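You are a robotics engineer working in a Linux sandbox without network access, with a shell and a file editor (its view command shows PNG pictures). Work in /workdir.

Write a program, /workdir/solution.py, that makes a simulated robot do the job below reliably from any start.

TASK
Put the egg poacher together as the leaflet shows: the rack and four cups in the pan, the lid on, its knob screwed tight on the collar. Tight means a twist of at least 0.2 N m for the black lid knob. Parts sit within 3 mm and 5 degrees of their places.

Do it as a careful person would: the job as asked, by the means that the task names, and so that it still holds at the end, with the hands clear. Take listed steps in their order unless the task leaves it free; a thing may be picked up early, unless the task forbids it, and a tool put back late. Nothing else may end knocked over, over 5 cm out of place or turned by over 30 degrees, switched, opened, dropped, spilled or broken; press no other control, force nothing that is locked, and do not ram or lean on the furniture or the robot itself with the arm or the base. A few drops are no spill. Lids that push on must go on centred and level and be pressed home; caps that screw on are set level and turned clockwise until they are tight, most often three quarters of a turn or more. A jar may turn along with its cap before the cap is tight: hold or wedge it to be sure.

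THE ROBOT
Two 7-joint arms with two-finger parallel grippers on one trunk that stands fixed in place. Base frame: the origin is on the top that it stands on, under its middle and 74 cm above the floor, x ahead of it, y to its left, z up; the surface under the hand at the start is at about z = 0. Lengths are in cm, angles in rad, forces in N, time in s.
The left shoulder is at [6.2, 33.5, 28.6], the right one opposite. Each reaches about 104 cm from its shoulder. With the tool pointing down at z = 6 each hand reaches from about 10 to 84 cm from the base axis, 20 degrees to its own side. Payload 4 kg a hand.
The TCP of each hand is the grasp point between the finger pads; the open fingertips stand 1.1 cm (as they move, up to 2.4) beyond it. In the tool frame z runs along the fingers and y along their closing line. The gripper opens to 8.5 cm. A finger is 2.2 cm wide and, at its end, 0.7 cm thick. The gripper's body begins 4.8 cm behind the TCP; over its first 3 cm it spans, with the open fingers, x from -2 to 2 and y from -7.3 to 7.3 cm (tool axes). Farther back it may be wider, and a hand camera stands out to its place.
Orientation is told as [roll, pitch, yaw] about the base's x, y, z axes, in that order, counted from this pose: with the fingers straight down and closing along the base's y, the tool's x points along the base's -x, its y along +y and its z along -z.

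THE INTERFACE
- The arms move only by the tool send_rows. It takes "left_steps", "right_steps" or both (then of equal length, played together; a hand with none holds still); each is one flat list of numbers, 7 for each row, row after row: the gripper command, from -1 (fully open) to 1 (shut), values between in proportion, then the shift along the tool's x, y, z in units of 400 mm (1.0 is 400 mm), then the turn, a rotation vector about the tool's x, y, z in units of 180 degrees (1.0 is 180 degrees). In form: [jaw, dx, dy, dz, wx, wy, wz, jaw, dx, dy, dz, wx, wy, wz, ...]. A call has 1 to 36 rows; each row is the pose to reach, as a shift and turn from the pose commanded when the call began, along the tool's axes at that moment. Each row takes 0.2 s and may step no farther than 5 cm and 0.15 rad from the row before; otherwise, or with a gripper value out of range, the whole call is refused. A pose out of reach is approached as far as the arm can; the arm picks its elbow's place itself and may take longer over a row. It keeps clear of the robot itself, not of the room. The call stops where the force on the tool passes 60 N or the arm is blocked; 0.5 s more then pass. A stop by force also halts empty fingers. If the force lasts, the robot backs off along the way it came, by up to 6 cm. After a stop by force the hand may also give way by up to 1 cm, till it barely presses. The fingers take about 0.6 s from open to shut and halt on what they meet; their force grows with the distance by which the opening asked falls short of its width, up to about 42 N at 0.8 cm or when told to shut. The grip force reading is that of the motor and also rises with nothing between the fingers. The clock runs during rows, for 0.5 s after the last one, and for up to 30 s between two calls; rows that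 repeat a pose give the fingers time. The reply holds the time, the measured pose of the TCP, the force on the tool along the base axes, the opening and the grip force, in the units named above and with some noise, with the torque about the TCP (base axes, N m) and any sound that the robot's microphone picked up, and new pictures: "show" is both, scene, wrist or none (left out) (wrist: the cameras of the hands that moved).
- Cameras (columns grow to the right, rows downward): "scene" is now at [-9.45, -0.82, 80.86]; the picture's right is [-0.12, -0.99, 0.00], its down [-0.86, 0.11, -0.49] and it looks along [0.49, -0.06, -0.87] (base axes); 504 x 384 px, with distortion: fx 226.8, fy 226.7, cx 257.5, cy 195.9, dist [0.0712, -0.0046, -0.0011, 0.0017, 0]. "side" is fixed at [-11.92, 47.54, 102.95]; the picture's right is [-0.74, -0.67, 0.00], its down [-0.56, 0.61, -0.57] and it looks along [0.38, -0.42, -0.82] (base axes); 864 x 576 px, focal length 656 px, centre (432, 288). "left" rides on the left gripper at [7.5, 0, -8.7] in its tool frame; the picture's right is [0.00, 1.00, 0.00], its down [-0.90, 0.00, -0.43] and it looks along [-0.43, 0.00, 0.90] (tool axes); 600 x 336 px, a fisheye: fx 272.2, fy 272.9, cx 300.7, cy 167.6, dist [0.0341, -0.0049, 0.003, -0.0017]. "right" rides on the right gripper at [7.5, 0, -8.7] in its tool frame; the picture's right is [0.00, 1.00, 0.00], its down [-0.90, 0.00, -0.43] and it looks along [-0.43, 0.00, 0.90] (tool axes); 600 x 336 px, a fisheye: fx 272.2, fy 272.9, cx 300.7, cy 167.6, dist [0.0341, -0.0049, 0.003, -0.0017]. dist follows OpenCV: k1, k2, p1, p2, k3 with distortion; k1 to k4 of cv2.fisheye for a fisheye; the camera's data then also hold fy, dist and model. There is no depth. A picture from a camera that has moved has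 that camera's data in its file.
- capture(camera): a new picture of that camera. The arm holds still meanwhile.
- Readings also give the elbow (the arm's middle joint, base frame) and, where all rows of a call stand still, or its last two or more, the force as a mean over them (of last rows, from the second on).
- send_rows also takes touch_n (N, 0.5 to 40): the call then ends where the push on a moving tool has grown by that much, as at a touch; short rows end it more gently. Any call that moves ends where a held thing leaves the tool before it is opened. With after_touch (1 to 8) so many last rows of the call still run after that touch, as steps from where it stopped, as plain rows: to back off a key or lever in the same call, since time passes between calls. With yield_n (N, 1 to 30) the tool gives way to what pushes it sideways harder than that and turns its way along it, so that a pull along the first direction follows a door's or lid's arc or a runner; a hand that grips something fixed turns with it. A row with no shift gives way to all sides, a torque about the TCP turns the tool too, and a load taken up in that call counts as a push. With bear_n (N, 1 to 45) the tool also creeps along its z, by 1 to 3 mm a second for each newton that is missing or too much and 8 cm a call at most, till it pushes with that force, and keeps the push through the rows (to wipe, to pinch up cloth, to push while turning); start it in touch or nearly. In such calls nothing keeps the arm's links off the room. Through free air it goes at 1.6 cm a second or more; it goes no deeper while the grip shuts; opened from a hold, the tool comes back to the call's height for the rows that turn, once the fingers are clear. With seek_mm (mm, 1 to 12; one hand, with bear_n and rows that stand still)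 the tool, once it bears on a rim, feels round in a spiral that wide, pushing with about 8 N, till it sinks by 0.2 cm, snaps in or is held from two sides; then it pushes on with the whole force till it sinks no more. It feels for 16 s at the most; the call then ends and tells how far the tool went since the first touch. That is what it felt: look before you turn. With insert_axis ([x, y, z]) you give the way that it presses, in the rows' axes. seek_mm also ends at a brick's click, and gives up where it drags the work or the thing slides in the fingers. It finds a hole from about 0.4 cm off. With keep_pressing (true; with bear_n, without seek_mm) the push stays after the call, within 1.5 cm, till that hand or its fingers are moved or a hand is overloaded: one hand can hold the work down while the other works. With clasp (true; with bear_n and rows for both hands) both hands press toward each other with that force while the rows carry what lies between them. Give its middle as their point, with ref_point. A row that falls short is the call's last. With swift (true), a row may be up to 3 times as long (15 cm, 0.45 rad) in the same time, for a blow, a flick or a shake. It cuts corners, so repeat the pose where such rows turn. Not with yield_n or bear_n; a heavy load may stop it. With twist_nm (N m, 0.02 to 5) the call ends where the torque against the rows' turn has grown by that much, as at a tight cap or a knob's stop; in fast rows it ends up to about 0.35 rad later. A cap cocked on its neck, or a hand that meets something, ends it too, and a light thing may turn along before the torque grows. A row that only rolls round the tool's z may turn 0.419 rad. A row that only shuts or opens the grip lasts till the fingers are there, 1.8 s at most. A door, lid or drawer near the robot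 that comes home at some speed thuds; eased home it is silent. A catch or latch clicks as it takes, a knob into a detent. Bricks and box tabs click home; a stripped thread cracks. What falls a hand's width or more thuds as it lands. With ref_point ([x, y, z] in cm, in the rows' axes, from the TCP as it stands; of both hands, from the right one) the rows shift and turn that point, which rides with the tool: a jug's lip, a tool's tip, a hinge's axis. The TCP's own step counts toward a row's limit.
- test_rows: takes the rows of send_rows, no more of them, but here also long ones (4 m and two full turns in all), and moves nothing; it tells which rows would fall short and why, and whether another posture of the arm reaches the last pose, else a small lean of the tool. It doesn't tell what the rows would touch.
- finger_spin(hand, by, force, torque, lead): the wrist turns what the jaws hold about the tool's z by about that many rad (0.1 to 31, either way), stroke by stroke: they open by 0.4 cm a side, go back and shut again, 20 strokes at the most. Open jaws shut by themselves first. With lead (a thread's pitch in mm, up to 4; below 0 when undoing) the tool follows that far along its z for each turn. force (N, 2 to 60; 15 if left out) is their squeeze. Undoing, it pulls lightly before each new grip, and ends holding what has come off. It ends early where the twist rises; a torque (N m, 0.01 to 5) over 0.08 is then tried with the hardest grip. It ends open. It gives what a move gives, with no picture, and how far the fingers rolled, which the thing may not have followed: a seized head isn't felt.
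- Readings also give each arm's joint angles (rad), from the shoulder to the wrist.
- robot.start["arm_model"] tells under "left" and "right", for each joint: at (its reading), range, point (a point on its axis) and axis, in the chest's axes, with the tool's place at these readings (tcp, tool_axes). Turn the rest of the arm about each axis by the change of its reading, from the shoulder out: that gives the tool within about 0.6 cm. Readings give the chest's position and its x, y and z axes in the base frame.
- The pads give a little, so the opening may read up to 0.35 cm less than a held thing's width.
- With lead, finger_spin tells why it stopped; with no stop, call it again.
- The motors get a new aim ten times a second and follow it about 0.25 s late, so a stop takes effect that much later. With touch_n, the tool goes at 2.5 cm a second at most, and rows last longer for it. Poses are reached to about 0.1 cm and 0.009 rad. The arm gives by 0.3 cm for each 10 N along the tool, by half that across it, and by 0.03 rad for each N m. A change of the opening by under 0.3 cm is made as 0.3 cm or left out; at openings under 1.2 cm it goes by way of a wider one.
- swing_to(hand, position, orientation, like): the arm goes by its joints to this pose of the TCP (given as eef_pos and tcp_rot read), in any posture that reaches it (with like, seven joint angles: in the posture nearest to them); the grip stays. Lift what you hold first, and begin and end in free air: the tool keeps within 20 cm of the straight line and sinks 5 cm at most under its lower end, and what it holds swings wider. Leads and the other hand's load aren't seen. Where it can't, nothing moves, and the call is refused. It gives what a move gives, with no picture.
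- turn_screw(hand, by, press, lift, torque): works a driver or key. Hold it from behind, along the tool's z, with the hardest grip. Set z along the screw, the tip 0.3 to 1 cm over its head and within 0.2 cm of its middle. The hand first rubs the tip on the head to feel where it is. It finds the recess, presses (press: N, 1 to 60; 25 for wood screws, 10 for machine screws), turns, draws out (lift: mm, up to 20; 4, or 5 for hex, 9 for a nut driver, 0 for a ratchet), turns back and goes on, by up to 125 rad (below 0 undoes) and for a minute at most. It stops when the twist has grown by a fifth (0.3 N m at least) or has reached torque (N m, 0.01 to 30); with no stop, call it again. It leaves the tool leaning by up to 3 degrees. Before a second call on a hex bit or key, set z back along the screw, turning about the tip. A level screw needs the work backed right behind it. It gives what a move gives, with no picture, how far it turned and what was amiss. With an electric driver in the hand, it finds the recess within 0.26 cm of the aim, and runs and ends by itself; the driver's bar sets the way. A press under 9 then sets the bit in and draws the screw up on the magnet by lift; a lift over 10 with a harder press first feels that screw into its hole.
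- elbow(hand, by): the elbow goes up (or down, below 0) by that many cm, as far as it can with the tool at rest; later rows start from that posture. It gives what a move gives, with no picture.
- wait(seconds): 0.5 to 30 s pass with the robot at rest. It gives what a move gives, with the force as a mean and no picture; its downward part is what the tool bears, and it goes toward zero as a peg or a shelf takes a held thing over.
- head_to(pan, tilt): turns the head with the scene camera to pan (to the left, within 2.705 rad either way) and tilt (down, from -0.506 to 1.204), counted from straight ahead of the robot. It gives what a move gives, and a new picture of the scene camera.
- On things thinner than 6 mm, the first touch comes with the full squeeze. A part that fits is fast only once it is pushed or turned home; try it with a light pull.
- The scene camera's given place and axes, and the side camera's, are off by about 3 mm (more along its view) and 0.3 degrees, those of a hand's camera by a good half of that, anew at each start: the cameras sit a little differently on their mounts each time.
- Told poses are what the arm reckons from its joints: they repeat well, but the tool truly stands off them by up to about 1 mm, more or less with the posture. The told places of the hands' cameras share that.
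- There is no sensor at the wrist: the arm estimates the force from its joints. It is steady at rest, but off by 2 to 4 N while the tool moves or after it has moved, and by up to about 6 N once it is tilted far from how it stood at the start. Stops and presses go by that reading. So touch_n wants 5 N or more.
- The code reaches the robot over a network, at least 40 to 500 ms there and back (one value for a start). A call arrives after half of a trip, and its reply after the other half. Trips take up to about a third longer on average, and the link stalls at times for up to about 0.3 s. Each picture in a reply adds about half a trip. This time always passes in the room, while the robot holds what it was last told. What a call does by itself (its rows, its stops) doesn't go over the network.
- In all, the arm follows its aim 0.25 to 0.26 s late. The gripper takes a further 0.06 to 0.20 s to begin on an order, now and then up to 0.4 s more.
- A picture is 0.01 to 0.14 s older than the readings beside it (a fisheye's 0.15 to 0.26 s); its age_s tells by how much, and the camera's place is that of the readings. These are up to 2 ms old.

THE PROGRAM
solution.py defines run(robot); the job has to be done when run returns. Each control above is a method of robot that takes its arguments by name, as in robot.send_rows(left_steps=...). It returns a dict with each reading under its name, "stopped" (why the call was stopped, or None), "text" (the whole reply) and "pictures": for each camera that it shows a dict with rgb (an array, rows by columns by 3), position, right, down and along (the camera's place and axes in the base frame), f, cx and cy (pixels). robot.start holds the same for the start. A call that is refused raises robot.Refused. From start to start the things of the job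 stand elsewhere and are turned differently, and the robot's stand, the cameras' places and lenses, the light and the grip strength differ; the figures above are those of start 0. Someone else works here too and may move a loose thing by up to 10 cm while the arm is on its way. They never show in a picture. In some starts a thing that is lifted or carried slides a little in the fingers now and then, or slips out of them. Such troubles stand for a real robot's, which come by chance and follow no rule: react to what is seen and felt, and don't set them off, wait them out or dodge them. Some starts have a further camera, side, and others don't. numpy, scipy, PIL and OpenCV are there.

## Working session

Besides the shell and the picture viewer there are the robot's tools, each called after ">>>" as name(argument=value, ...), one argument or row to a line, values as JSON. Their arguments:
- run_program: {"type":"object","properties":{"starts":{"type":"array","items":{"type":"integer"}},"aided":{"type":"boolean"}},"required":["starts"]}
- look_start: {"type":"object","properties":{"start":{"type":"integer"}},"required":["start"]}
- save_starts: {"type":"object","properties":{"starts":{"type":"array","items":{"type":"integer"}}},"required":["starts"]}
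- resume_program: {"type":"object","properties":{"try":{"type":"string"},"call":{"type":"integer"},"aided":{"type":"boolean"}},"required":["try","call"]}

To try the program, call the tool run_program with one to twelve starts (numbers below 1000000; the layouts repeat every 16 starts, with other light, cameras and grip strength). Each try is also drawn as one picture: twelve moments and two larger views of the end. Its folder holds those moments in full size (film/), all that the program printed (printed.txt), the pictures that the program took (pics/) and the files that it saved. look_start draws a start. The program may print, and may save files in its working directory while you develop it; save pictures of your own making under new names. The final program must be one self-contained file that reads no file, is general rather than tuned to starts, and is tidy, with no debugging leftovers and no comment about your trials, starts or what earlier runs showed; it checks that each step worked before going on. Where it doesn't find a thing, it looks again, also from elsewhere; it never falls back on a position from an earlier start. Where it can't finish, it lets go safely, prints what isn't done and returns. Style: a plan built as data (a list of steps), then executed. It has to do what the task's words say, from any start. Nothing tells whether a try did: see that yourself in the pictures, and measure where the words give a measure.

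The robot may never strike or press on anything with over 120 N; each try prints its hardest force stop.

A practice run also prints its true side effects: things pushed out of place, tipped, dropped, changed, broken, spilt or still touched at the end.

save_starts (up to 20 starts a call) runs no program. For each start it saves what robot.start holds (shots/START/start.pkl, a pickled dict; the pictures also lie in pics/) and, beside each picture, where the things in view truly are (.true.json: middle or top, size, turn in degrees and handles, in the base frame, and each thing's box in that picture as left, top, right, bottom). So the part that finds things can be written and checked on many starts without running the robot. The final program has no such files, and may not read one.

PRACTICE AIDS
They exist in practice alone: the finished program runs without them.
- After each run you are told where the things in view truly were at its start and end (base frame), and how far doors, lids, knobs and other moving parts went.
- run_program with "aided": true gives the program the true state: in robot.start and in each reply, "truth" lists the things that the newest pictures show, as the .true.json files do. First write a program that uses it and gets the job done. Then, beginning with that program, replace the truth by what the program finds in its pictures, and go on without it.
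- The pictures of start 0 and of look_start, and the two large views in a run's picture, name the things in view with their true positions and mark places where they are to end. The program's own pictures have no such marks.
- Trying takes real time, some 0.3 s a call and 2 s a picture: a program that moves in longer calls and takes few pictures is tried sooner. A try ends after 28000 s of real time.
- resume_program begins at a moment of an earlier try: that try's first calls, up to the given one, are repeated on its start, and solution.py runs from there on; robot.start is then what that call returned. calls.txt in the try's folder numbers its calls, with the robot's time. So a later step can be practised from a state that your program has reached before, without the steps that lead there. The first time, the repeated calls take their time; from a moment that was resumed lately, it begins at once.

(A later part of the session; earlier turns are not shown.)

```bash
cd /workdir && cat src/f_find.py
```

```text
# ---------------------------------------------------------------- searching the mat

CELL = 0.5
HEADROOM = 4.0
LIKE = 0.3
HUNT = 10.0


def grid(low, high):
    x, y = np.meshgrid(np.arange(low[0], high[0], CELL), np.arange(low[1], high[1], CELL), indexing="ij")
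    return np.dstack([x, y, 0 * x])


def best_stretch(merits, places):
    """The ends of the stretch over which the merits add up to the most."""
    total = np.cumsum(merits)
    end = (total - np.minimum.accumulate(total)).argmax()
    return places[total[:end + 1].argmin()], places[end]


def find_room(views):
    """Finds the edges of the blue mat, and the foot of the leaflet that hides its far middle."""
    cells = grid((-20, -100), (100, 100))
    charts = [view.chart(cells) for view in views]
    seen = np.any([seen for _, seen in charts], axis=0)
    blue = seen * (1 - 2 * np.min([np.where(seen, tones[PALE], 1) for tones, seen in charts], axis=0))
    right, left = best_stretch((blue + 0.4 * seen)[40:180].sum(0), cells[0, :, 1])
    inside = (cells[0, :, 1] > right) & (cells[0, :, 1] < left)
    near, far = best_stretch((blue + 0.6 * seen)[:, inside].sum(1), cells[:, 0, 0])
    foot = np.zeros((12, int(LEAFLET_WIDTH / CELL) + 12))
    foot[:6, 6:-6], foot[6:, 6:-6], foot[6:, :6], foot[6:, -6:] = 1, -1, 1, 1
    room = Room(right, left, near, far, None)
    merit = cv2.filter2D(blue, -1, foot) * room.on_mat(cells, 12)
    room.leaflet = cells.reshape(-1, 3)[merit.argmax()]
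    if min(left - right, far - near) < 60 or merit.max() < 0.25 * np.abs(foot).sum():
        raise Setback("the mat and its leaflet are not in sight")
    return room


def spot(views, kind, cells, room):
    """The places where the views look like such a part standing on these cells, the likest first."""
    looks = kind.looks
    points = cells + looks.height * UP
    tones, weight = 0, 0
    for view in views:
        chart, seen = view.chart(points)
        seen = seen & room.on_mat(cast(view.eye.at, points, 0.0), 1.0)
        tones, weight = tones + chart * seen, weight + 1.0 * seen
    misfit = 0
    for inner, outer, tone, share in looks.bands:
        span = np.arange(-round(outer / CELL), round(outer / CELL) + 1) * CELL
        radius = np.hypot(span[:, None], span)
        ring = 1.0 * ((radius >= inner) & (radius <= outer))
        held, total, shown = (cv2.filter2D(chart, -1, ring / ring.sum(), borderType=cv2.BORDER_CONSTANT)
                              for chart in (tones[tone], weight, np.minimum(weight, 1)))
        misfit = misfit + (held / np.maximum(total, 1e-3) - share) ** 2 + 0.2 * (1 - shown) ** 2 + (shown < 0.2)
    misfit = np.sqrt(misfit / len(looks.bands))
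    best = (misfit < LIKE) & (misfit == ndimage.minimum_filter(misfit, int(2 * kind.radius / CELL)))
    best &= room.on_mat(cells, kind.radius - 2) & (room.from_leaflet(cells) > kind.radius - 2)
    order = np.argsort(misfit[best])
    return cells[best][order], misfit[best][order]


def facing(views, looks, pose):
    """The pose, turned about its own axis so that the part's marks fall where the pictures show them."""
    if not looks.marks:
        return pose
    turns = spin(np.arange(-looks.period / 2, looks.period / 2, 0.04))
    marks, merit = np.array(looks.marks) @ turns.swapaxes(1, 2), 0
    for view in views:
        flat = cast(pose.own(view.eye.at), marks, marks[..., 2].min())
        before, after = (pose.place(flat + way * unit(np.cross(UP, flat))) for way in (-0.14, 0.14))
        seen = view.shows(before) & view.shows(after)
        change = np.minimum(np.linalg.norm(view.colours(after) - view.colours(before), axis=-1), 0.3) * seen
        merit = merit + change.sum(1) / (seen.sum(1) + 0.3 * seen.shape[1])
    return Pose(pose.at, pose.axes @ turns[merit.argmax()])


def fit_standing(view, looks, guess):
    """Fits a part that can only have slid and turned on what it stands on."""
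    reach = np.clip(0.6 * view.camera["f"] / np.linalg.norm(guess.at - view.eye.at), 4, 10)
    return fit(view, looks.outline, guess, [0.4, 0.4, 0, 0, 0, 0.04 * looks.turns], reaches=(round(reach), 4, 3, 2, 2))


def fit_free(view, looks, guess, axes=np.eye(3), through_load=False):
    """Fits a part that may also have sunk or tilted, and believes that only where the picture clearly shows it."""
    yaw = 0.04 * looks.turns
    level, free = (fit(view, looks.outline, guess, leeway, axes, (14, 8, 4, 2, 2), through_load)
                   for leeway in ([0.3, 0.3, 0, 0, 0, yaw], [0.3, 0.3, 0.5, 0.03, 0.1, yaw]))
    return free if free.support > max(level.support + 0.1, 0.68) else level


class Layout:
    """What is known of the room and of the parts in it."""

    def __init__(self, room, robot):
        self.room, self.feet = room, robot[robot[:, 2] < 3]
        self.parts = []

    def known(self, kind, *states):
        return [part for part in self.parts if part.kind is kind and (part.state in states or not states)]

    def lacking(self):
        return [kind for kind in KINDS.values() if len(self.known(kind)) < kind.count]

    def assembled(self):
        return [part for part in self.parts if part.state == PLACED]

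    def base_for(self, kind):
        return self.known(KINDS[kind.onto], PLACED)[0]

    def landmark(self):
        """The part whose outline tells where the poacher stands."""
        return (self.known(KINDS["lid"], PLACED) or self.known(KINDS["pan"]))[0]

    def free_seats(self, kind):
        base, taken = self.base_for(kind), self.known(kind, PLACED)
        return Pose.stack([seat for seat in kind.seats
                           if all(apart((base.pose @ seat).at, part.pose.at) > 2 for part in taken)])

    def posts(self, without=()):
        resting = [part for part in self.parts if part.state != HELD and part not in without]
        return np.vstack([NOTHING, *(part.posts() for part in resting)])

    def gap(self, places, without=()):
        """How far these places are from the nearest part."""
        posts = self.posts(without)
        return (apart(places[..., None, :], posts) - posts[:, 3]).min(-1, initial=np.inf)

    def from_feet(self, places):
        """How far these places are from where the robot stands on the mat."""
        return (apart(places[..., None, :], self.feet) - self.feet[:, 3]).min(-1)

    def clear_height(self, at):
        """The height at which a hand and its load may pass over this place."""
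        posts = self.posts()
        return max([KINDS["lid"].top, *posts[apart(posts, at) < 20, 2]]) + HEADROOM

    def free_spots(self, part, shoulders):
        """Bare places on the mat where a part can be set down, those handy for both arms first."""
        spots = np.array([[x, y, 0.0] for x in range(18, 52, 3) for y in range(-60, 61, 3)])
        gap = np.minimum(self.gap(spots, [part]), self.room.from_furniture(spots) - 6)
        reach = np.array([apart(spots, shoulder) for shoulder in shoulders])
        cost = 0.1 * np.maximum(reach.max(0) - 58, 0) + 0.4 * np.maximum(33 - reach.min(0), 0)
        cost += 0.5 * np.maximum(part.kind.radius + 8 - gap, 0) + 0.3 * np.maximum(24 - apart(spots, [0, 0]), 0)
        good = (gap > part.kind.radius + 3) & self.room.on_mat(spots, part.kind.radius + 4)
        return spots[good][np.argsort(cost[good])]

    def cells(self):
        return grid((self.room.near, self.room.right), (self.room.far, self.room.left))

    def discover(self, views):
        """Adds the parts that are lacking, as far as the views show them on the mat."""
        for kind in self.lacking():
            for at, misfit in zip(*spot(views, kind, self.cells(), self.room)):
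                if kind in self.lacking() and self.gap(at) > kind.radius - 2:
                    best = max((fit_standing(view, kind.looks, facing([view], kind.looks, Pose(at))) for view in views),
                               key=lambda found: found.shown * found.support)
                    if best.shown * best.support > 0.25 + 2 * misfit:
                        self.parts.append(Part(kind, best.pose, LOOSE if kind.onto else PLACED))

    def blind_spot(self, views, tried):
        """The middle of the largest patch of the mat that none of the views shows well, or None."""
        cells = self.cells()
        seen = np.any([ndimage.minimum_filter(view.shows(cells + UP), 13) for view in views], axis=0)
        hidden = ~seen & (self.gap(cells) > 2) & (self.from_feet(cells) > 1.5)
        hidden &= (self.room.from_furniture(cells) > 4) & (cells[..., 0] > 0)
        for at in tried:
            hidden &= apart(cells, at) > 6.5
        area = ndimage.gaussian_filter(1.0 * hidden, 8) * hidden
        return cells.reshape(-1, 3)[area.argmax()] if hidden.any() else None

    def moving_with(self, part):
        return self.assembled() if part.state == PLACED else [part]

    def guesses(self, part, view, afresh):
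        if not afresh:
            yield part.pose
        root = self.moving_with(part)[0]
        places = spot([view], root.kind, grid(root.pose.at - 26, root.pose.at + 26), self.room)[0]
        places = places[(apart(places, root.pose.at) < 14) & (self.gap(places, self.moving_with(part)) > 0)]
        for at in [*sorted(places[:4], key=lambda at: apart(at, root.pose.at)), *[root.pose.at] * afresh]:
            yield facing([view], root.kind.looks, Pose(at, root.pose.axes)) @ root.pose.inverse() @ part.pose

    def track(self, part, view, afresh=False):
        """Finds a part again in a close view and tells how far it lay from where it was thought to be."""
        looks = part.kind.looks
        for guess in self.guesses(part, view, afresh):
            found = fit_standing(view, looks, guess)
            if found.support > 0.52 and found.doubt < 0.1:
                pose = facing([view], looks, found.pose) if afresh and not looks.turns else found.pose
                shift, change = apart(pose.at, part.pose.at), pose @ part.pose.inverse()
                for member in self.moving_with(part):
                    member.pose = (change @ member.pose).level(member.pose.at[2])
                return shift
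        if part.state == LOOSE:
            part.state = STRAY
        raise Setback(f"the {part.kind.name} is not where it was")

    def confirm(self, part, target, views):
        """Counts a part as placed if the views show it on its seat, else as stray. Several show its yaw too."""
        found = best_of(fit_free(view, part.kind.looks, target) for view in views)
        if len(views) > 1:
            found.pose = facing(views, part.kind.looks, found.pose)
        part.pose, part.state = target, STRAY
        if found.support < 0.5:
            raise Setback(f"the {part.kind.name} is not to be seen on its seat")
        aside, above = apart(found.pose.at, target.at), found.pose.at[2] - target.at[2]
        if aside > 0.6 or above > 0.75 or np.linalg.norm(target.turn_to(found.pose)) > 0.08:
            raise Setback(f"the {part.kind.name} sits askew")
        part.state = PLACED

    def resting(self, part, middles, axes):
        """Poses about these middles, raised out of what lies beneath or let down onto what could hold them up."""
        kind, base = part.kind, self.base_for(part.kind)
        poses = Pose(middles - kind.looks.height * axes[..., 2], axes)
        within = apart(middles, base.pose.at) < base.kind.radius - kind.radius
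        floor = within * (base.pose.at[2] + min(kind.seats[0].at[2], base.kind.bulk[0][1]) - 0.5)
        ceiling = np.max([(apart(middles, other.pose.at) < other.kind.radius + 0.5) * other.posts()[:, 2].max()
                          for other in self.parts if other is not part], axis=0)
        low = poses.at[:, 2] - kind.dip(poses.tilt)
        return poses.shifted(np.outer(np.clip(low, floor, ceiling) - low, UP))


class Quest:
    """The search for a stray part in some close views. Edges that may be those of its look-alikes count for less."""

    def __init__(self, layout, part, views, seed):
        self.layout, self.part, self.kind, self.views = layout, part, part.kind, views
        self.random = np.random.default_rng(seed)
        self.steepest = np.pi if self.kind.topples else 0.7
        alike = [other for other in layout.parts
                 if other.state in (LOOSE, PLACED) and abs(other.kind.radius / self.kind.radius - 1) < 0.1]
        self.distances = [view.distance_from([other.contour(view) for other in alike]) for view in views]

    def contrast(self, poses, blur, discount):
        """For each of many poses, how much of the outline has an edge of the right kind no farther off than `blur`."""
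        total = 0
        for view, distance in zip(self.views, self.distances):
            hits, count = 0, 0
            for rim in self.kind.looks.outline:
                sparse = replace(rim, count=round(2.6 * np.sqrt(rim.count)))
                points, _, out, outmost = sparse.edge(poses.own(view.eye.at))
                inside, outside = (view.project(poses.place(points + way * out)) for way in (-min(blur, 0.45), blur))
                fall = with_either(view.sample(view.channels, inside) - view.sample(view.channels, outside))
                merit = np.maximum(fall[..., rim.channel], 0.3 * fall[..., rim.channel])
                merit /= np.abs(fall[..., rim.channel]) + 0.35
                claimed = view.sample(distance, (inside + outside) / 2) < apart(inside, outside) / 2 + 2.5
                hits, count = hits + (outmost * merit * (1 - discount * claimed)).sum(1), count + outmost.sum(1)
            total = total + hits / count
        return total / len(self.views)

    def search(self, centre, span, batches, blurs, discount, usual_tilt=0.0):
        """Tries poses at random about a centre and jostles the best ones ever less. Gives a batch of one."""
        kind, random, count = self.kind, self.random, 4000

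        def rated(middles, axes, blur):
            poses = self.layout.resting(self.part, middles, axes)
            middles = poses.at + kind.looks.height * axes[..., 2]
            possible = (poses.tilt <= self.steepest) & (self.layout.from_feet(middles) > 0.5)
            for twin in self.layout.known(kind, LOOSE, PLACED):
                possible &= np.linalg.norm(middles - twin.middle, axis=1) > 0.9
            merit = self.contrast(poses, blur, discount) - 0.03 * np.abs(poses.tilt - usual_tilt)
            return middles, axes, possible * merit

        def scattered():
            tilt = np.arccos(random.uniform(np.cos(self.steepest), 1, count))
            tilt[:count // 4] = usual_tilt
            axes = turn(tilt[:, None] * heading(random.uniform(0, 7, count))) @ spin(random.uniform(0, 7, count))
            return centre + span * random.uniform(-1, 1, (count, 3)), axes

        middles, axes, merit = map(np.concatenate, zip(*(rated(*scattered(), blurs[0]) for _ in range(batches))))
        for blur, kept in zip(np.geomspace(*blurs, 15), np.geomspace(30 * batches, 4, 15).astype(int)):
            keep, brood = np.argsort(-merit)[:kept], max(10, 600 // kept)
            size = np.tile(1.5 * blur * np.linspace(0, 1, brood) ** 1.5, kept)[:, None]
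            shift, twist = random.normal(0, size, (2, len(size), 3))
            middles, axes, merit = rated(np.repeat(middles[keep], brood, 0) + shift,
                                         turn(twist / kind.radius) @ np.repeat(axes[keep], brood, 0), blur)
            best = brood * np.arange(kept) + merit.reshape(kept, brood).argmax(1)
            middles, axes, merit = middles[best], axes[best], merit[best]
        return self.layout.resting(self.part, middles, axes)[[merit.argmax()]]

    def refined(self, rough, usual_tilt=0.0):
        """The best fit close to a rough pose."""
        looks = self.kind.looks
        poses = self.search(rough.place([looks.height * UP])[0], 1.3, 4, (0.3, 0.08), 0.0, usual_tilt)
        own, whole = (self.contrast(poses, 0.15, discount)[0] for discount in (0.75, 0.0))
        pose = facing(self.views, looks, poses[0])
        fits = [fit(view, looks.outline, pose, [0.02, 0.02, 0.02, 0, 0, 0], reaches=(2,)) for view in self.views]
        return Fit(pose, support=np.mean([found.support for found in fits]) * np.clip(own / whole, 0, 1))

    def near(self, place):
        """The best fit round about this place, or on the free seat next to it."""
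        rough = self.search(np.array([*place[:2], 6]), np.array([HUNT, HUNT, 6]), 16, (0.7, 0.2), 0.75)[0]
        seats = self.layout.base_for(self.kind).pose @ self.layout.free_seats(self.kind)
        seat = seats[apart(seats.at, place).argmin()]
        fits = [self.refined(rough), self.refined(rough)]
        if self.kind.topples and self.layout.gap(rough.at, [self.part]) > 0:
            fits.append(self.refined(rough, np.pi))
        if apart(seat.at, place) < HUNT:
            fits.append(self.refined(seat))
        return best_of(fits)
```

```bash
cd /workdir && cat src/h_crew.py
```

```text
# ---------------------------------------------------------------- getting about and looking

CERTAIN, LIKELY, POSSIBLE = 0.8, 0.45, 0.22


@dataclass
class Way:
    """A posture of one arm, straight above the tool's goal of that index."""
    cost: float
    hand: Hand
    index: int
    posture: np.ndarray
    load: Load = None


class Crew:
    """The two arms and their cameras."""

    def __init__(self, robot):
        self.rig = Rig(robot)
        self.hands = [Hand(self.rig, side) for side in SIDES]
        self.layout = None

    def other(self, hand):
        return self.hands[hand is self.hands[0]]

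    def space(self, hand, carried, without=(), partner=None):
        """The room for one arm, with the other arm in the postures given, else parked."""
        robot = self.other(hand).bulk(PARKED[None] if partner is None else partner)
        return Space(hand.arm, carried, self.layout.room, np.vstack([MAST, robot]), self.layout.posts(without))

    def ways(self, hand, space, goals, rise, costs):
        index, postures, cost = space.postures(goals, rise)
        cost += costs[index] + 0.35 * np.abs(postures - hand.posture).max(1)
        return [Way(c, hand, i, q) for c, i, q in sorted(zip(cost, index, postures), key=lambda way: way[0])]

    def switch_cost(self, hand):
        return 0.3 * np.abs(self.other(hand).posture - PARKED).max()

    def reach(self, hand, posture):
        """Swings an arm to a posture round whatever is in the way; False if no route is found."""
        space = self.space(hand, hand.balls(), partner=self.other(hand).posture[None])
        space.floor, space.posts = KINDS["lid"].top + 1.5, space.posts + [0, 0, 1.2, 0.5]
        upward = hand.arm.forward(np.array([hand.posture, posture]))[0].axes[:, 2]
        sway = 0.3 + 2 * np.arccos(min(dot(*upward), 1.0)) if hand.load else np.pi
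        route = Router(space, hand.posture, posture, sway).route()
        for pieces in (1, 3) if route else ():
            with suppress(Refusal):
                while route:
                    for stop in np.linspace(hand.posture, route[0], pieces + 1)[1:]:
                        if np.abs(stop - hand.posture).max() > 0.06:
                            hand.swing(stop)
                    route.pop(0)
                return True
        return False

    def rise(self, hand):
        """Lifts a hand straight up till it and its load are above everything on the mat."""
        short = self.layout.clear_height(hand.pose.at) - bottom(moved(hand.balls(), hand.pose))
        if short > 0.5:
            hand.line(hand.pose.shifted(short * UP))

    def park(self, hand):
        """Brings an arm to its rest, after the other one if that is in its way."""
        self.rise(hand)
        if not self.reach(hand, PARKED):
            self.rise(self.other(hand))
            if not (self.reach(self.other(hand), PARKED) and self.reach(hand, PARKED)):
                raise Setback(f"the {hand.side} arm has no way to its rest")

    def park_both(self):
        for hand in sorted(self.hands, key=lambda hand: -abs(hand.pose.at[1])):
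            self.park(hand)

    def go(self, ways, alone=True):
        """Takes the cheapest of these ways that an arm can get to."""
        for way in sorted(ways, key=lambda way: way.cost)[:8]:
            if alone:
                self.park(self.other(way.hand))
            self.rise(way.hand)
            if self.reach(way.hand, way.posture):
                return way
        raise Setback("no arm can get there")

    def robot_balls(self):
        return np.vstack([MAST, *(hand.bulk() for hand in self.hands)])

    def view(self, camera):
        """A picture taken at rest."""
        self.rig.rest()
        picture, hand = self.rig.picture(camera), dict(zip(SIDES, self.hands)).get(camera)
        if hand and hand.mount.support < 0.97 and hand.width > WIDEST - 0.2:
            hand.mount = best_of([hand.mount, camera_mount(View(picture, NOTHING), hand.width)])
        leaflet = self.layout.room.leaflet_balls() if self.layout else NOTHING
        view = View(picture, np.vstack([self.robot_balls(), leaflet]), hand and hand.mount.pose)
        view.held = hand and hand.load and hand.load.part
        return view

    def look_at(self, middle, radius, side=None):
        """Brings a hand's camera near a place: steeply above it, or slanting from the side given."""
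        yaw, lean = np.array(list(product(around(12), (0.0, -0.3, -0.6, 0.3)))).T
        axes = tool_axes(yaw, lean)
        eyes = middle - (19 + 1.3 * radius) * axes @ CAMERA.axes @ unit(np.array([0.0, -0.12, 1.0]))
        goals = Pose(eyes - axes @ CAMERA.at, axes)
        costs = 1.5 * np.abs(lean) if side is None else 2.5 * np.abs(lean + 0.3) + 2.5 * np.abs(wrap(yaw - side))
        costs += 0.5 * np.maximum(-goals.at[:, 0], 0)
        rim, ways = middle + min(radius, 4) * heading(around(8)), []
        for hand in self.hands:
            space = self.space(hand, hand_balls(WIDEST))
            space.floor = KINDS["lid"].top + 2.5
            hidden = [blocked(eye, rim, np.vstack([space.robot, hand.arm.base])).mean() for eye in eyes]
            ways += self.ways(hand, space, goals, 0.0, costs + 8 * np.array(hidden) + self.switch_cost(hand))
        hand = self.go(ways).hand
        if hand.width < WIDEST - 0.2 and not hand.load:
            hand.jaws(WIDEST)
        return self.view(hand.side)

    def inspect(self, part, attempt):
        """Takes a close look at a part to learn just where it lies; each attempt looks from another side."""
        view = self.look_at(part.middle, part.kind.radius, 2.4 * attempt if attempt else None)
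        self.layout.track(part, view, afresh=True)
        return view

    def overviews(self):
        """Views of the whole mat, and then ever more of them: one for each place that was hidden."""
        self.park_both()
        views, tried = [self.view(camera) for camera in self.rig.cameras], []
        while len(tried) < 7:
            yield views
            tried.append(self.layout.blind_spot(views, tried))
            if tried[-1] is None:
                return
            with suppress(Setback):
                views.append(self.look_at(tried[-1], 7.0))

    def search(self):
        """Looks for the parts that are lacking."""
        for views in self.overviews():
            self.layout.discover(views)
            if not self.layout.lacking():
                return

    def haunts(self, part):
        """Where a stray part may lie: where it was last, wherever the mat looks like it, and on the poacher."""
        yield part.pose.at
        for views in self.overviews():
            places = spot(views, part.kind, self.layout.cells(), self.layout.room)[0]
            yield from places[(self.layout.gap(places, [part]) > -1) & (self.layout.from_feet(places) > 1)][:2]
            yield self.layout.landmark().pose.at

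    def hunt(self, part, attempt):
        """Finds a stray part, however it lies, by looking at one likely place after another from three sides."""
        best, tried, landmark = Fit(part.pose), [], self.layout.landmark()
        for count, place in enumerate(self.haunts(part)):
            if all(apart(place, other) > HUNT / 2 for other in tried):
                tried.append(place)
                views = [self.look_at(place * [1, 1, 0] + 4 * UP, 7.0, side) for side in around(3) + attempt]
                if apart(place, landmark.pose.at) < 2 * HUNT:
                    with suppress(Setback):
                        self.layout.track(landmark, views[0])
                best = best_of([best, Quest(self.layout, part, views, attempt).near(place)])
            if best.support > (max(CERTAIN - 0.12 * count, LIKELY) if attempt % 4 else CERTAIN):
                break
        if best.support < POSSIBLE:
            raise Setback(f"the {part.kind.name} is nowhere to be seen")
        part.pose = best.pose
        if part.pose.tilt < 0.1 and part.pose.at[2] < 0.4:
            part.pose, part.state = part.pose.level(0.0), LOOSE
```

```bash
cd /workdir && cat src/i_job.py src/z_plan.py
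```

```text
# ---------------------------------------------------------------- the job

TOUCH = 6.0
SEATED = 0.48
STROKE = 3.4
STOP_TWIST = 0.45
TIGHT = 0.2
HOLD_DOWN = 15.0


class Job(Crew):
    """The handling of the parts, and the steps that the plan is made of."""

    # ------------------------------------------------------------ taking and setting down

    def onto_seats(self, load):
        """The free seats for a load and their costs. Those that only one arm reaches are filled first."""
        kind, base = load.part.kind, self.layout.base_for(load.part.kind)
        targets = base.pose @ self.layout.free_seats(kind)
        costs = -0.08 * np.max([apart(targets.at, hand.arm.shoulder) for hand in self.hands], axis=0)
        if base.kind.name == "pan":
            costs += 5 * dot((targets @ load.grasp).axes[..., 0], heading(base.pose.yaw)) ** 2
        return targets, costs

    def onto_mat(self, load):
        """Poses on bare places of the mat and their costs. A toppled part is turned as far upright as may be."""
        part, axes = load.part, spin(around(12))
        spots = self.layout.free_spots(part, [hand.arm.shoulder for hand in self.hands])
        if not len(spots):
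            raise Setback(f"there is no room to set the {part.kind.name} down")
        spots = spots[[0, *np.flatnonzero(apart(spots, spots[0]) > 12)[:1]]]
        if part.pose.tilt > 0.7:
            yaw, lean = np.array(list(product(around(12), (-1.0, -0.87, -0.7, -0.4, 0.4, 0.7, 0.9, 1.02, 1.13)))).T
            axes = np.vstack([axes, tool_axes(yaw, lean) @ load.grasp.axes.T])
        place, way = np.indices((len(spots), len(axes))).reshape(2, -1)
        targets = self.layout.resting(part, spots[place], axes[way])
        return targets, 2 * place + 8 * targets.tilt

    def set_down_ways(self, hand, load, targets, costs):
        """Ways to bring a load to one of these poses."""
        seated = [load.part, *(self.layout.assembled() if targets.at[0, 2] > 1 else ())]
        rise = self.layout.clear_height(targets.at[0]) - targets.at[0, 2]
        return self.ways(hand, self.space(hand, load.balls(), seated), targets @ load.grasp, rise, costs)

    def pick_ways(self, hand, part, grip, attempt):
        """Ways to take a part with this grip. A stray part is taken where the fingers have the most room."""
        grasps = part.grasps(grip)
        if not grasps:
            return []
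        grasps, balls = Pose.stack(grasps), hand_balls(grip.opening)
        goals = part.pose @ grasps
        crowding = np.maximum(PART_GAP - clearance(moved(balls, goals), self.layout.posts([part])), 0)
        costs = 3.5 * np.hypot(np.pi - goals.tilt, np.pi - grasps.tilt) + 6 * max(attempt, 1) * crowding
        costs += self.switch_cost(hand) + np.random.default_rng(attempt).uniform(0, min(attempt / 2, 2), len(costs))
        space = self.space(hand, balls, self.layout.parts if part.state == STRAY else [part])
        space.hand_gap = LEAST_ROOM_GAP if attempt else ROOM_GAP
        ways = self.ways(hand, space, goals, self.layout.clear_height(part.pose.at) - part.pose.at[2], costs)
        return [replace(way, load=Load(part, grip, grasps[way.index])) for way in ways]

    def choose(self, part, grips, attempt, onto):
        """Ways to take a part so that it can then be brought to one of the targets that `onto` gives."""
        for hand, grip in product(self.hands, grips):
            onward = {}
            for way in self.pick_ways(hand, part, grip, attempt):
                if way.index not in onward:
                    if sum(map(bool, onward.values())) >= 8 or len(onward) >= 30:
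                        break
                    onward[way.index] = self.set_down_ways(hand, way.load, *onto(way.load))
                if onward[way.index]:
                    way.cost += min(last.cost + 0.35 * (np.abs(last.posture - way.posture).max()
                                                        - np.abs(last.posture - hand.posture).max())
                                    for last in onward[way.index])
                    yield way

    @staticmethod
    def approach(hand, goal, kind):
        if hand.line(goal, stride=0.5, touch_n=TOUCH + 2) and np.linalg.norm(hand.pose.at - goal.at) > 0.35:
            raise Setback(f"the fingers met something on their way to the {kind.name}")

    def take(self, ways):
        """Picks a part up, with a last look from just above it."""
        way = self.go(ways)
        hand, part, grip, goal = way.hand, way.load.part, way.load.grip, way.load.part.pose @ way.load.grasp
        hand.jaws(grip.opening)
        back, above = -goal.axes[:, 2], part.posts()[:, 2].max() - bottom(moved(hand.balls(), goal)) + 2.5
        self.approach(hand, goal.shifted(above * back), part.kind)
        if part.state == LOOSE and self.layout.track(part, self.view(hand.side)) > 1.2:
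            raise Setback(f"the {part.kind.name} has been moved")
        goal, part.state = part.pose @ way.load.grasp, STRAY
        hand.line(goal.shifted((above - 1) * back))
        self.approach(hand, goal, part.kind)
        hand.jaws(grip.squeeze)
        if not hand.holds(grip):
            raise Setback(f"the fingers did not close on the {part.kind.name}")
        hand.load, part.state = Load(part, grip, part.pose.inverse() @ hand.pose), HELD
        hand.line(hand.pose.shifted(2 * unit(back + UP)), stride=0.7)
        return hand

    def gauge(self, hand):
        """Measures how the load sits in the fingers, and gives the view that this was read from."""
        view, part = self.view(hand.side), hand.load.part
        guesses = (part.pose.shifted(slide * hand.pose.axes[:, 0]) for slide in (0.0, -0.8, 0.8, -1.6, 1.6))
        fits = (fit_free(view, part.kind.looks, guess, hand.pose.axes, through_load=True) for guess in guesses)
        found = next(fits)
        if found.support < 0.7:
            found = best_of([found, *fits])
        if found.support > 0.5:
            part.pose, hand.load.grasp = found.pose, found.pose.inverse() @ hand.pose
        return view

    def lower(self, hand, target):
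        """Lowers the load onto its target till it touches, and tells how far above the target it rests."""
        goal = target @ hand.load.grasp
        hand.line(Pose(np.array([*goal.at[:2], hand.pose.at[2]]), goal.axes))
        self.rig.rest()
        hand.line(goal.shifted(-0.7 * UP), stride=0.25, touch_n=TOUCH)
        return hand.pose.at[2] - goal.at[2]

    def let_go(self, hand):
        load, hand.load = hand.load, None
        load.part.state = STRAY
        hand.jaws(load.grip.release)
        hand.line(hand.pose.shifted(2.5 * UP), stride=0.8)
        self.rise(hand)

    def set_aside(self, hand, upright=True):
        """Sets the load down on a bare place of the mat. Unless it is surely upright, it counts as stray."""
        part = hand.load.part
        targets, costs = self.onto_mat(hand.load)
        target = targets[self.go(self.set_down_ways(hand, hand.load, targets, costs)).index]
        hand.line((target @ hand.load.grasp).shifted(2.5 * UP), stride=0.5, touch_n=TOUCH + 4)
        short = self.lower(hand, target)
        self.let_go(hand)
        if upright and target.tilt < 0.1 and abs(short) < SEATED:
            part.pose, part.state = part.pose.level(0.0), LOOSE

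    def find(self, kind, attempt):
        """A part of this kind, freshly seen. Stray ones come first, then those that lie in the open."""
        if kind in self.layout.lacking():
            self.search()
        for part in self.layout.known(kind, STRAY):
            self.hunt(part, attempt)
            return part
        loose = sorted(self.layout.known(kind, LOOSE), key=lambda part: -self.layout.from_feet(part.pose.at))
        if not loose:
            raise Setback(f"no {kind.name} is in sight")
        part = loose[attempt // 3 % len(loose)]
        self.inspect(part, attempt)
        return part

    def review(self, attempt, looks=1):
        """Looks whether the pan has slid, and whether the cups in it sit right as long as they are uncovered."""
        views = [self.inspect(self.layout.landmark(), attempt + look) for look in range(looks)]
        if not self.layout.known(KINDS["lid"], PLACED):
            for cup in self.layout.known(KINDS["cup"], PLACED):
                self.layout.confirm(cup, cup.pose, views)

    def fetch(self, kind, attempt):
        """Takes a part of this kind, first standing it in the open if no hand can take it as its seat needs."""
        for again in range(5):
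            part = self.find(kind, attempt + again)
            upright = part.state == LOOSE
            ways = list(self.choose(part, [kind.grip], attempt, self.onto_seats)) if upright else []
            if ways:
                hand = self.take(ways)
                self.gauge(hand)
                return hand
            on_poacher = apart(part.pose.at, self.layout.landmark().pose.at) < KINDS["pan"].radius + kind.radius + 1
            self.set_aside(self.take(self.choose(part, kind.rough_grips, attempt, self.onto_mat)), upright)
            if on_poacher:
                self.review(attempt, looks=3)
        raise Setback(f"no hand can bring the {kind.name} to its seat")

    def seat(self, hand):
        """Sets the load into its place, after a look at it and at what it goes onto."""
        part = hand.load.part
        base, seats = self.layout.base_for(part.kind), self.layout.free_seats(part.kind)
        seat = seats[self.go(self.set_down_ways(hand, hand.load, *self.onto_seats(hand.load))).index]
        above = max(member.posts()[:, 2].max() for member in self.layout.assembled()) + 0.9
        hand.line((base.pose @ seat).level(above) @ hand.load.grasp)
        if self.layout.track(self.layout.landmark(), self.gauge(hand)) > 1.5:
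            raise Setback("the pan has been moved")
        short = self.lower(hand, base.pose @ seat)
        if short > SEATED and part.kind.onto == "lid":
            hand.rows(2, bear_n=8, seek_mm=4, insert_axis=(hand.pose.axes.T @ -UP).tolist())
            short = self.lower(hand, part.pose.level((base.pose @ seat).at[2]))
        if abs(short) > SEATED:
            raise Setback(f"the {part.kind.name} came to rest {short:+.1f} cm off its seat's height")
        self.let_go(hand)
        self.layout.confirm(part, base.pose @ seat, [self.view(hand.side)])

    # ------------------------------------------------------------ screwing

    def sweep(self, hand, posture):
        """The postures that a stroke about this one goes through."""
        q, tool, postures = np.array([posture, posture]), hand.arm.forward(posture[None])[0][0], [posture]
        for angle in np.linspace(0, STROKE / 2, 5)[1:]:
            q = hand.arm.follow(q, Pose(tool.at, spin(np.array([angle, -angle])) @ tool.axes))[0]
            postures += list(q)
        return np.array(postures)

    def steadying_poses(self):
        """Poses in which slanting fingers rest on the glass near the lid's rim, and the cost of each."""
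        side, slant = np.array(list(product(around(24), (0.0, -0.4, 0.4, -0.8, 0.8)))).T
        axes = tool_axes(side + slant + np.pi, np.full(len(side), -np.pi / 4))
        corner = self.layout.landmark().pose.at + 8.5 * heading(side) + 3.5 * UP
        return Pose(corner - PAD_HALF * axes[..., 0] - tip_reach(1.5) * axes[..., 2], axes), 1.5 * np.abs(slant)

    def share_out(self, at):
        """Chooses how one hand turns the knob from this place, and the ways for the other to steady the lid."""
        options, rise = [], HEADROOM + 2
        rests, costs = self.steadying_poses()
        goals = Pose(np.tile(at, (24, 1)), tool_axes(around(24)))
        for hand in self.hands:
            space = self.space(hand, hand_balls(KNOB_GRIP.opening), self.layout.assembled())
            ways = [way for way in self.ways(hand, space, goals, rise, np.zeros(24)) if abs(way.posture[6]) < 0.6]
            for way in ways[:6]:
                swept = self.sweep(hand, hand.arm.follow(way.posture[None], goals[way.index])[0][0])
                if hand.arm.within(swept).all() and space.slack(swept).min() > 0:
                    helper, busy = self.other(hand), np.vstack([swept, way.posture])
                    beside = self.space(helper, hand_balls(1.5), self.layout.assembled(), busy)
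                    helps = self.ways(helper, beside, rests, rise, costs)
                    if helps:
                        options.append((way.cost + helps[0].cost, way, helps))
        if not options:
            raise Setback("the arms cannot turn the knob and hold the lid")
        return min(options, key=lambda option: option[0])[1:]

    def steady(self, helps):
        """Rests one hand on the lid; gives that hand and its upward force reading in free air."""
        way = self.go(helps)
        hand, rest = way.hand, self.steadying_poses()[0][way.index]
        hand.jaws(1.5)
        hand.line(rest.shifted(1.5 * UP))
        self.rig.rest()
        free = hand.reading("wrist_force")[2]
        if not hand.line(rest.shifted(-UP), stride=0.25, touch_n=TOUCH) or abs(hand.pose.at[2] - rest.at[2]) > 0.8:
            raise Setback("the helping hand did not come to rest on the lid")
        return hand, free

    def press(self, hand, free):
        """Holds lid and pan down. Any stop of a move takes this push away, so it is renewed as needed."""
        for _ in range(5):
            short = HOLD_DOWN - (hand.reading("wrist_force")[2] - free)
            if short < 3:
                return
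            hand.rows(3, hand.pose.axes.T @ (-min(short / 18, 0.6) * UP))
        raise Setback("the helping hand gets no hold on the lid")

    def twist(self, hand):
        self.rig.rest()
        return hand.reading("moment")[2]

    def turn_knob(self, hand, helper, free):
        """Turns stroke by stroke. The knob is tight when it stops a second stroke too and bears a firm twist."""
        middle, idle, stops = hand.pose, [], 0
        for _ in range(14):
            self.press(helper, free)
            hand.roll(-STROKE / 2 - middle.turn_to(hand.pose) @ middle.axes[:, 2], 0.4)
            hand.jaws(0.0)
            if not hand.holds(KNOB_GRIP):
                raise Setback("the fingers did not close on the knob")
            idle.append(self.twist(hand))
            stops = stops + 1 if hand.roll(STROKE, 0.15, twist_nm=STOP_TWIST) else 0
            borne = []
            if stops > 1:
                self.press(helper, free)
                for _ in range(4):
                    hand.roll(0.04, 0.03)
                    borne.append(self.twist(hand))
            hand.jaws(KNOB_GRIP.release)
            idle.append(self.twist(hand))
            if borne and np.mean(borne[1:]) - np.mean(idle) > TIGHT:
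                return
            if stops > 4:
                break
        raise Setback("the knob did not get tight")

    # ------------------------------------------------------------ the steps

    def survey(self, attempt):
        """Makes out the room, the pan and the parts."""
        if attempt:
            self.rig.call("head_to", pan=0.3 * np.sin(2.4 * attempt), tilt=1.0)
        self.layout = Layout(find_room([self.view(camera) for camera in self.rig.cameras]), self.robot_balls())
        self.search()
        if KINDS["pan"] in self.layout.lacking():
            raise Setback("the pan is not in sight")
        self.inspect(self.layout.landmark(), attempt)

    def add(self, attempt, name, count=1):
        """Brings parts of this kind into their places till so many sit there."""
        kind = KINDS[name]
        while len(self.layout.known(kind, PLACED)) < count:
            hand = next((hand for hand in self.hands if hand.load), None)
            if hand and (hand.load.grip is not kind.grip or attempt % 3 == 0):
                self.set_aside(hand)
                self.inspect(self.layout.landmark(), attempt)
            else:
                self.seat(hand or self.fetch(kind, attempt))

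    def check_cups(self, attempt):
        self.add(attempt, "cup", KINDS["cup"].count)
        self.review(attempt)

    def cover(self, attempt):
        """Puts the lid on, after setting right any cup that it has knocked in a fall."""
        self.add(attempt, "cup", KINDS["cup"].count)
        self.add(attempt, "lid")

    def tighten(self, attempt):
        lid = self.layout.landmark()
        if attempt:
            self.inspect(lid, attempt)
        hold = (KINDS["knob"].seats[0].at[2] + 0.3 + tip_reach(KNOB_GRIP.width)) * UP
        way, helps = self.share_out(lid.pose.at + hold)
        helper, free = self.steady(helps)
        self.press(helper, free)
        hand = self.go([way], alone=False).hand
        hand.jaws(KNOB_GRIP.opening)
        if self.layout.track(lid, self.view(hand.side)) > 1.5:
            raise Setback("the pan has been moved")
        goal = Pose(lid.pose.at + hold, tool_axes(around(24)[way.index]))
        hand.line(goal.shifted(2.5 * UP))
        self.approach(hand, goal, KINDS["knob"])
        self.turn_knob(hand, helper, free)
        self.rise(hand)
        self.rise(helper)

    def withdraw(self, attempt):
        """Sets down whatever is still held and parks the arms."""
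        for hand in self.hands:
            if hand.load:
                self.set_aside(hand)
        if self.layout:
            self.park_both()

    def recover(self):
        """Frees the hands from whatever they touch, keeping hold of a load."""
        for hand in self.hands:
            if not hand.load and hand.reading("grasp_force") > 3:
                hand.jaws(hand.width + 1.2)
            if self.layout:
                self.rise(hand)

# ---------------------------------------------------------------- the plan

@dataclass(frozen=True)
class Step:
    what: str
    action: object
    arguments: tuple = ()
    attempts: int = 12


PLAN = [
    Step("find the pan and the parts", Job.survey),
    Step("set the rack into the pan", Job.add, ("rack",)),
    *(Step(f"set cup {number} into the rack", Job.add, ("cup", number)) for number in (1, 2, 3, 4)),
    Step("see that all four cups sit in the rack", Job.check_cups),
    Step("put the lid on", Job.cover),
    Step("put the collar on the lid's stud", Job.add, ("collar",)),
    Step("put the knob on the stud", Job.add, ("knob",)),
    Step("screw the knob tight", Job.tighten, attempts=3),
]
FINISH = Step("let go and take the hands away", Job.withdraw, attempts=3)


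def carry_out(job, step):
    for attempt in range(step.attempts):
        try:
            if attempt:
                job.recover()
            step.action(job, attempt, *step.arguments)
            return True
        except Setback as setback:
            print(f"{step.what}: {setback}")
    return False


def run(robot):
    job, to_do = Job(robot), list(PLAN)
    while to_do and carry_out(job, to_do[0]):
        to_do.pop(0)
    if not carry_out(job, FINISH):
        to_do.append(FINISH)
    print("Not done: " + "; ".join(step.what for step in to_do) if to_do else "The egg poacher is put together.")
```

```bash
cd /workdir && cat src/a_head.py src/e_parts.py
```

```text
"""Puts the egg poacher together: rack, four cups, lid, collar and knob, in the leaflet's order.

Lengths are in cm, angles in rad, forces in N; places are in the robot's base frame.
"""
from contextlib import suppress
from dataclasses import dataclass, field, replace
from itertools import product

import cv2
import numpy as np
from scipy import ndimage
from scipy.spatial.distance import cdist
from scipy.spatial.transform import Rotation

UP = np.array([0.0, 0.0, 1.0])
TOOL_DOWN = np.diag([-1.0, 1.0, -1.0])
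SIDES = ("left", "right")


class Setback(Exception):
    """Something did not go as meant; the step may look again and try anew."""


class Refusal(Setback):
    """The robot declined a call, and nothing has moved."""


# ---------------------------------------------------------------- geometry

def unit(v):
    return v / np.maximum(np.linalg.norm(v, axis=-1, keepdims=True), 1e-9)


def dot(a, b):
    return (a * b).sum(-1)


def wrap(angle, period=2 * np.pi):
    return (angle + period / 2) % period - period / 2


def around(count):
    return np.arange(count) * 2 * np.pi / count


def heading(angle):
    """The level unit vectors at these angles."""
    return np.stack([np.cos(angle), np.sin(angle), np.zeros_like(angle)], -1)


def turn(vector):
    return Rotation.from_rotvec(vector).as_matrix()


def spin(angle):
    return turn(np.multiply.outer(angle, UP))


def tool_axes(yaw, lean=0.0):
    """The tool pointing down, leaning about its closing line, then turned about the upright."""
    return spin(yaw) @ turn(np.multiply.outer(lean, [0.0, 1.0, 0.0])) @ TOOL_DOWN


def apart(a, b):
    """The level distance between places."""
    return np.linalg.norm(np.asarray(a)[..., :2] - np.asarray(b)[..., :2], axis=-1)


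def cast(eye, points, height):
    """Where the lines of sight to these points cross a level plane."""
    rays = points - eye
    return eye + rays * (height - eye[2]) / rays[..., 2:]


@dataclass(eq=False)
class Pose:
    """A place with axes, or a batch of them."""
    at: np.ndarray
    axes: np.ndarray = field(default_factory=lambda: np.eye(3))

    @staticmethod
    def stack(poses):
        return Pose(np.array([p.at for p in poses], float), np.array([p.axes for p in poses]))

    def __getitem__(self, index):
        return Pose(self.at[index], self.axes[index])

    def __matmul__(self, other):
        return Pose(self.at + dot(self.axes, other.at[..., None, :]), self.axes @ other.axes)

    def inverse(self):
        axes = self.axes.swapaxes(-1, -2)
        return Pose(-dot(axes, self.at[..., None, :]), axes)

    def place(self, points):
        return np.asarray(points) @ self.axes.swapaxes(-1, -2) + self.at[..., None, :]

    def own(self, point):
        """A point, told in these axes."""
        return self.inverse().place([point])[..., 0, :]

    def shifted(self, by):
        return Pose(self.at + by, self.axes)

    def level(self, height):
        return Pose(np.array([*self.at[:2], height]), spin(self.yaw))

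    def turn_to(self, other):
        """The rotation vector, in base axes, that takes these axes to the other's."""
        return Rotation.from_matrix(other.axes @ self.axes.swapaxes(-1, -2)).as_rotvec()

    @property
    def yaw(self):
        return np.arctan2(self.axes[..., 1, 0], self.axes[..., 0, 0])

    @property
    def tilt(self):
        return np.arccos(np.clip(self.axes[..., 2, 2], -1, 1))
# ---------------------------------------------------------------- the parts

@dataclass(frozen=True)
class Grip:
    """A way to pinch a part at `contact` above its foot, with the fingertips `depth` below that.

    It goes across the part's middle, or with an `offset` round a wall that stands on these `sides` of it.
    """
    width: float
    opening: float
    release: float
    contact: float
    depth: float
    leans: tuple
    offset: float = 0.0
    sides: tuple = tuple(around(24)[:12])
    slant: float = 0.0
    squeeze: float = 0.0

    def frames(self):
        """The places of contact in the part's frame, each with its y axis along the closing line."""
        side, flip = np.array(list(product(self.sides, (np.pi / 2, -np.pi / 2)))).T
        axes = spin(side) @ turn([0.0, self.slant, 0.0]) @ spin(flip)
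        return Pose(self.offset * heading(side) + self.contact * UP, axes)

    def tools(self, depth):
        """The tool's pose in such a frame for each lean, with the contact in the middle of the pads."""
        lean = np.array(self.leans)
        axes, slope = tool_axes(0 * lean, lean), np.maximum(np.abs(lean), 1e-3)
        side_edge = depth * np.tan(slope)
        end_edge = np.minimum(depth / np.tan(slope), 2 * PAD_HALF / np.cos(slope) - side_edge)
        way = np.where(lean < 0, 1.0, -1.0)[:, None]
        corner = -depth * UP - way * np.outer((end_edge - side_edge) / 2, [1, 0, 0])
        return Pose(corner - way * PAD_HALF * axes[..., 0] - tip_reach(self.width) * axes[..., 2], axes)


@dataclass(frozen=True)
class Looks:
    """How a part shows in pictures, told in its own frame.

    `bands` are rings at `height`: (inner radius, outer radius, tone, how much of that tone they hold).
    `marks` are where the picture changes on the way round; they tell its yaw, which repeats every `period`.
    `screens` are the flat rings by which it hides other things: (height, inner radius, outer radius).
    """
    outline: tuple
    height: float
    bands: tuple
    screens: tuple = ()
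    marks: tuple = ()
    period: float = 0.0

    @property
    def turns(self):
        """Whether the outline itself shows the yaw."""
        return 0 < self.period < 2 * np.pi


@dataclass(frozen=True)
class Kind:
    """A kind of part. Its bulk is told as upright cylinders: (x, top, radius), in its own frame.

    It is seated with `grip`. The `rough_grips` only serve to set it down where and how that grip can take it.
    """
    name: str
    count: int
    looks: Looks
    bulk: tuple
    grip: Grip = None
    rough_grips: tuple = ()
    onto: str = None
    seats: tuple = ()
    topples: bool = False

    @property
    def radius(self):
        return self.bulk[0][2]

    @property
    def top(self):
        return max(top for _, top, _ in self.bulk)

    def balls(self):
        size = min(self.radius / 2, 1.4)
        ring = (self.radius - size + 0.2) * heading(around(int(2 + 2.2 * self.radius))) + size * UP
        return np.c_[ring, np.full(len(ring), size)]

    def dip(self, tilt):
        """How far it reaches below the middle of its foot when it is tilted so."""
        corners = [(0, 0), *(corner for rim in self.looks.outline for corner in rim.corners)]
        return np.max([radius * np.sin(tilt) - height * np.cos(tilt) for radius, height in corners], axis=0)


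def turned_seats(height, count):
    return tuple(Pose(height * UP, spin(yaw)) for yaw in around(count))


SLIGHT = (0.0, -0.15, 0.15, -0.3, 0.3)
FAIR = (*SLIGHT, -0.45, 0.45, -0.6, 0.6)
STEEP = (*FAIR, -0.75, 0.75, -0.87, 0.9, 1.02)
HOLES = np.pi / 4 + around(4)
HOLE_CIRCLE = 5.3
TAB_CIRCLE = 3.15

RACK_GRIP = Grip(width=1.6, opening=3.8, release=3.0, contact=2.0, depth=1.0, leans=SLIGHT)
LID_GRIP = Grip(width=0.55, opening=2.8, release=2.2, contact=5.6, depth=0.9, leans=SLIGHT)
COLLAR_GRIP = Grip(width=4.0, opening=5.6, release=5.2, contact=0.4, depth=0.32, leans=SLIGHT)
KNOB_GRIP = Grip(width=3.55, opening=5.2, release=4.8, contact=2.05, depth=1.45, leans=SLIGHT)
LENGTH_GRIP = Grip(width=2.8, opening=4.4, release=4.0, contact=1.4, depth=1.1, leans=FAIR,
                   sides=(0.0,), slant=np.pi / 2)
TAB_GRIP = Grip(width=0.45, opening=2.2, release=1.3, contact=3.9, depth=0.75, leans=SLIGHT[:3],
                offset=TAB_CIRCLE, sides=(0.0,))
WALL_GRIP = Grip(width=0.75, opening=2.4, release=2.0, contact=2.75, depth=0.9, leans=SLIGHT,
                 offset=3.05, sides=tuple(around(8)[1:]), slant=0.5)
FLANGE_GRIP = Grip(width=6.65, opening=WIDEST, release=WIDEST, contact=2.75, depth=1.3, leans=STEEP, squeeze=6.0)
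CUP_GRIPS = (FLANGE_GRIP, WALL_GRIP, replace(TAB_GRIP, contact=4.2, depth=0.5, leans=SLIGHT))

HANDLES = (*(Bar(DARK, ((end * 13.1, -1.5, 4.1), (end * 13.1, 1.5, 4.1)), (side, 0, 0), 0.43, 8)
             for end, side in product((-1, 1), repeat=2)),
           *(Bar(DARK, ((end * 11.2, leg * 2.78, 3.7), (end * 12.2, leg * 2.78, 3.7)), (0, side, 0), 0.43, 4)
             for end, leg, side in product((-1, 1), repeat=3)))
PAN = Looks((Rim(STEEL, ((10.26, 5.56),), 90), *HANDLES),
            5.5, ((0, 3.5, PALE, 1), (3.5, 7, PALE, 1), (8, 9.8, PALE, 1), (11, 12.5, PALE, 0.05)),
            marks=tuple(product((-12.4, -11.9, -11.4, 11.4, 11.9, 12.4), (-3.2, -2.35, 2.35, 3.2), (3.7,))),
            period=np.pi)
RACK = Looks((Rim(STEEL, ((9.9, 0.2),), 90),
              *(Rim(EITHER, ((3.18, 0.2),), 24, HOLE_CIRCLE * heading(yaw)) for yaw in HOLES)),
             0.2, ((0, 2, PALE, 0.95), (3.5, 7, PALE, 0.3), (8.6, 9.6, PALE, 0.95), (10.5, 11.5, PALE, 0.05)),
             screens=((0.1, 0, 10.1),),
             marks=tuple(HOLE_CIRCLE * heading(yaw) + 3.18 * heading(yaw + side * angle) + 0.2 * UP
                         for yaw, side, angle in product(HOLES, (-1, 1), (1.2, 1.6, 2.0, 2.4))), period=np.pi / 2)
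LID = Looks((Rim(STEEL, ((10.45, 0.78),), 120), Rim(STEEL, ((9.56, 0.93),), 30, way=-1)),
            0.9, ((3, 8.5, PALE, 0.2), (9.5, 10.4, PALE, 0.8), (11.2, 12.2, PALE, 0)),
            screens=((0.6, 9.0, 10.8),))
CUP = Looks((Rim(ORANGE, ((3.48, 2.88), (3.48, 2.68), (2.14, 0)), 60),),
            2.8, ((0, 2, WARM, 1), (2, 3.3, WARM, 1), (4.5, 5.5, WARM, 0.05)),
            screens=((2.8, 0, 3.7), (1.2, 0, 2.9), (0, 0, 2.4)),
            marks=tuple(product((2.95, 3.15, 3.35), (-0.88, 0.88), np.linspace(2.88, 4.6, 4))), period=2 * np.pi)
COLLAR = Looks((Rim(EITHER, ((2.07, 0.58),), 48, face=1), Rim(DARK, ((0.29, 0.9),), 24, face=1),
                Rim(EITHER, ((2.07, 0),), 48, face=-1), Rim(DARK, ((0.29, 0),), 24, face=-1)),
               0.6, ((0.5, 1.7, PALE, 0.95), (0.5, 1.7, BLACK, 0), (2.7, 3.7, PALE, 0.05)),
               screens=((0.3, 0, 2.3),))
KNOB = Looks((Rim(DARK, ((1.68, 2.7), (1.7, 1.52), (1.12, 0)), 48),),
             2.3, ((0, 1.4, BLACK, 0.95), (2.8, 3.8, BLACK, 0.05), (2.8, 3.8, PALE, 0)),
             screens=((2.6, 0, 2.0), (1.3, 0, 2.0), (0, 0, 1.4)))

KINDS = {kind.name: kind for kind in (
    Kind("pan", 1, PAN, ((0, 5.6, 10.4), (-10.8, 5.4, 3.9), (10.8, 5.4, 3.9))),
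    Kind("rack", 1, RACK, ((0, 0.2, 9.9), (0, 2.8, 0.8)), RACK_GRIP, (replace(RACK_GRIP, leans=FAIR),),
         "pan", turned_seats(4.4, 4)),
    Kind("lid", 1, LID, ((0, 3.0, 10.4), (0, 4.4, 8.0), (0, 6.5, 0.3)), LID_GRIP, (replace(LID_GRIP, leans=FAIR),),
         "pan", turned_seats(4.9, 24)),
    Kind("cup", 4, CUP, ((0, 2.9, 3.5), (TAB_CIRCLE, 4.6, 0.9)), TAB_GRIP, CUP_GRIPS,
         "rack", tuple(Pose(HOLE_CIRCLE * heading(yaw) - 2.3 * UP, spin(yaw)) for yaw in HOLES), topples=True),
    Kind("collar", 1, COLLAR, ((0, 0.9, 2.05),), COLLAR_GRIP, (replace(COLLAR_GRIP, opening=5.2, leans=STEEP),),
         "lid", turned_seats(4.4, 24), topples=True),
    Kind("knob", 1, KNOB, ((0, 2.8, 1.75),), KNOB_GRIP, (replace(KNOB_GRIP, opening=4.5, leans=STEEP), LENGTH_GRIP),
         "lid", turned_seats(5.7, 24), topples=True),
)}

# A loose part stands upright on the mat. Of a stray one it is only known where it was last.
LOOSE, STRAY, HELD, PLACED = "loose", "stray", "held", "placed"


@dataclass(eq=False)
class Part:
    kind: Kind
    pose: Pose
    state: str = LOOSE

    @property
    def middle(self):
        return self.pose.place([self.kind.looks.height * UP])[0]

    def contour(self, view):
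        """The polygon that the part fills in a picture, or None if it is out of sight."""
        points = self.pose.place(self.kind.looks.outline[0].edge(self.pose.own(view.eye.at))[0])
        return cv2.convexHull(view.project(points).round().astype(np.int32)) if view.shows(points).any() else None

    def posts(self):
        tops = self.pose.place([[x, 0, top] for x, top, _ in self.kind.bulk])
        radii = np.array(self.kind.bulk)[:, 2]
        return np.c_[tops[:, :2], np.maximum(tops[:, 2], self.pose.at[2]) + radii * np.sin(self.pose.tilt), radii]

    def grasps(self, grip):
        """A list of the tool's poses in the part's frame. Grips across it come from above, however it lies."""
        frames = grip.frames()
        if grip.offset:
            return [tool for frame in frames for tool in frame @ grip.tools(grip.depth)]
        upward, across = self.pose.axes[2], frames.axes[..., 1]
        ahead = unit(np.cross(across, upward))
        frames = Pose(frames.at, np.stack([ahead, across, np.cross(ahead, across)], -1))
        lower_finger = (grip.opening / 2 + PAD_THICKNESS) * np.abs(across @ upward)
        depths = np.minimum(grip.contact * upward[2] + self.kind.dip(self.pose.tilt) - lower_finger - 0.08, grip.depth)
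        return [tool for frame, depth in zip(frames, depths) if depth > max(0.7 * depths.max(), 0.15)
                for tool in frame @ grip.tools(depth)]
```

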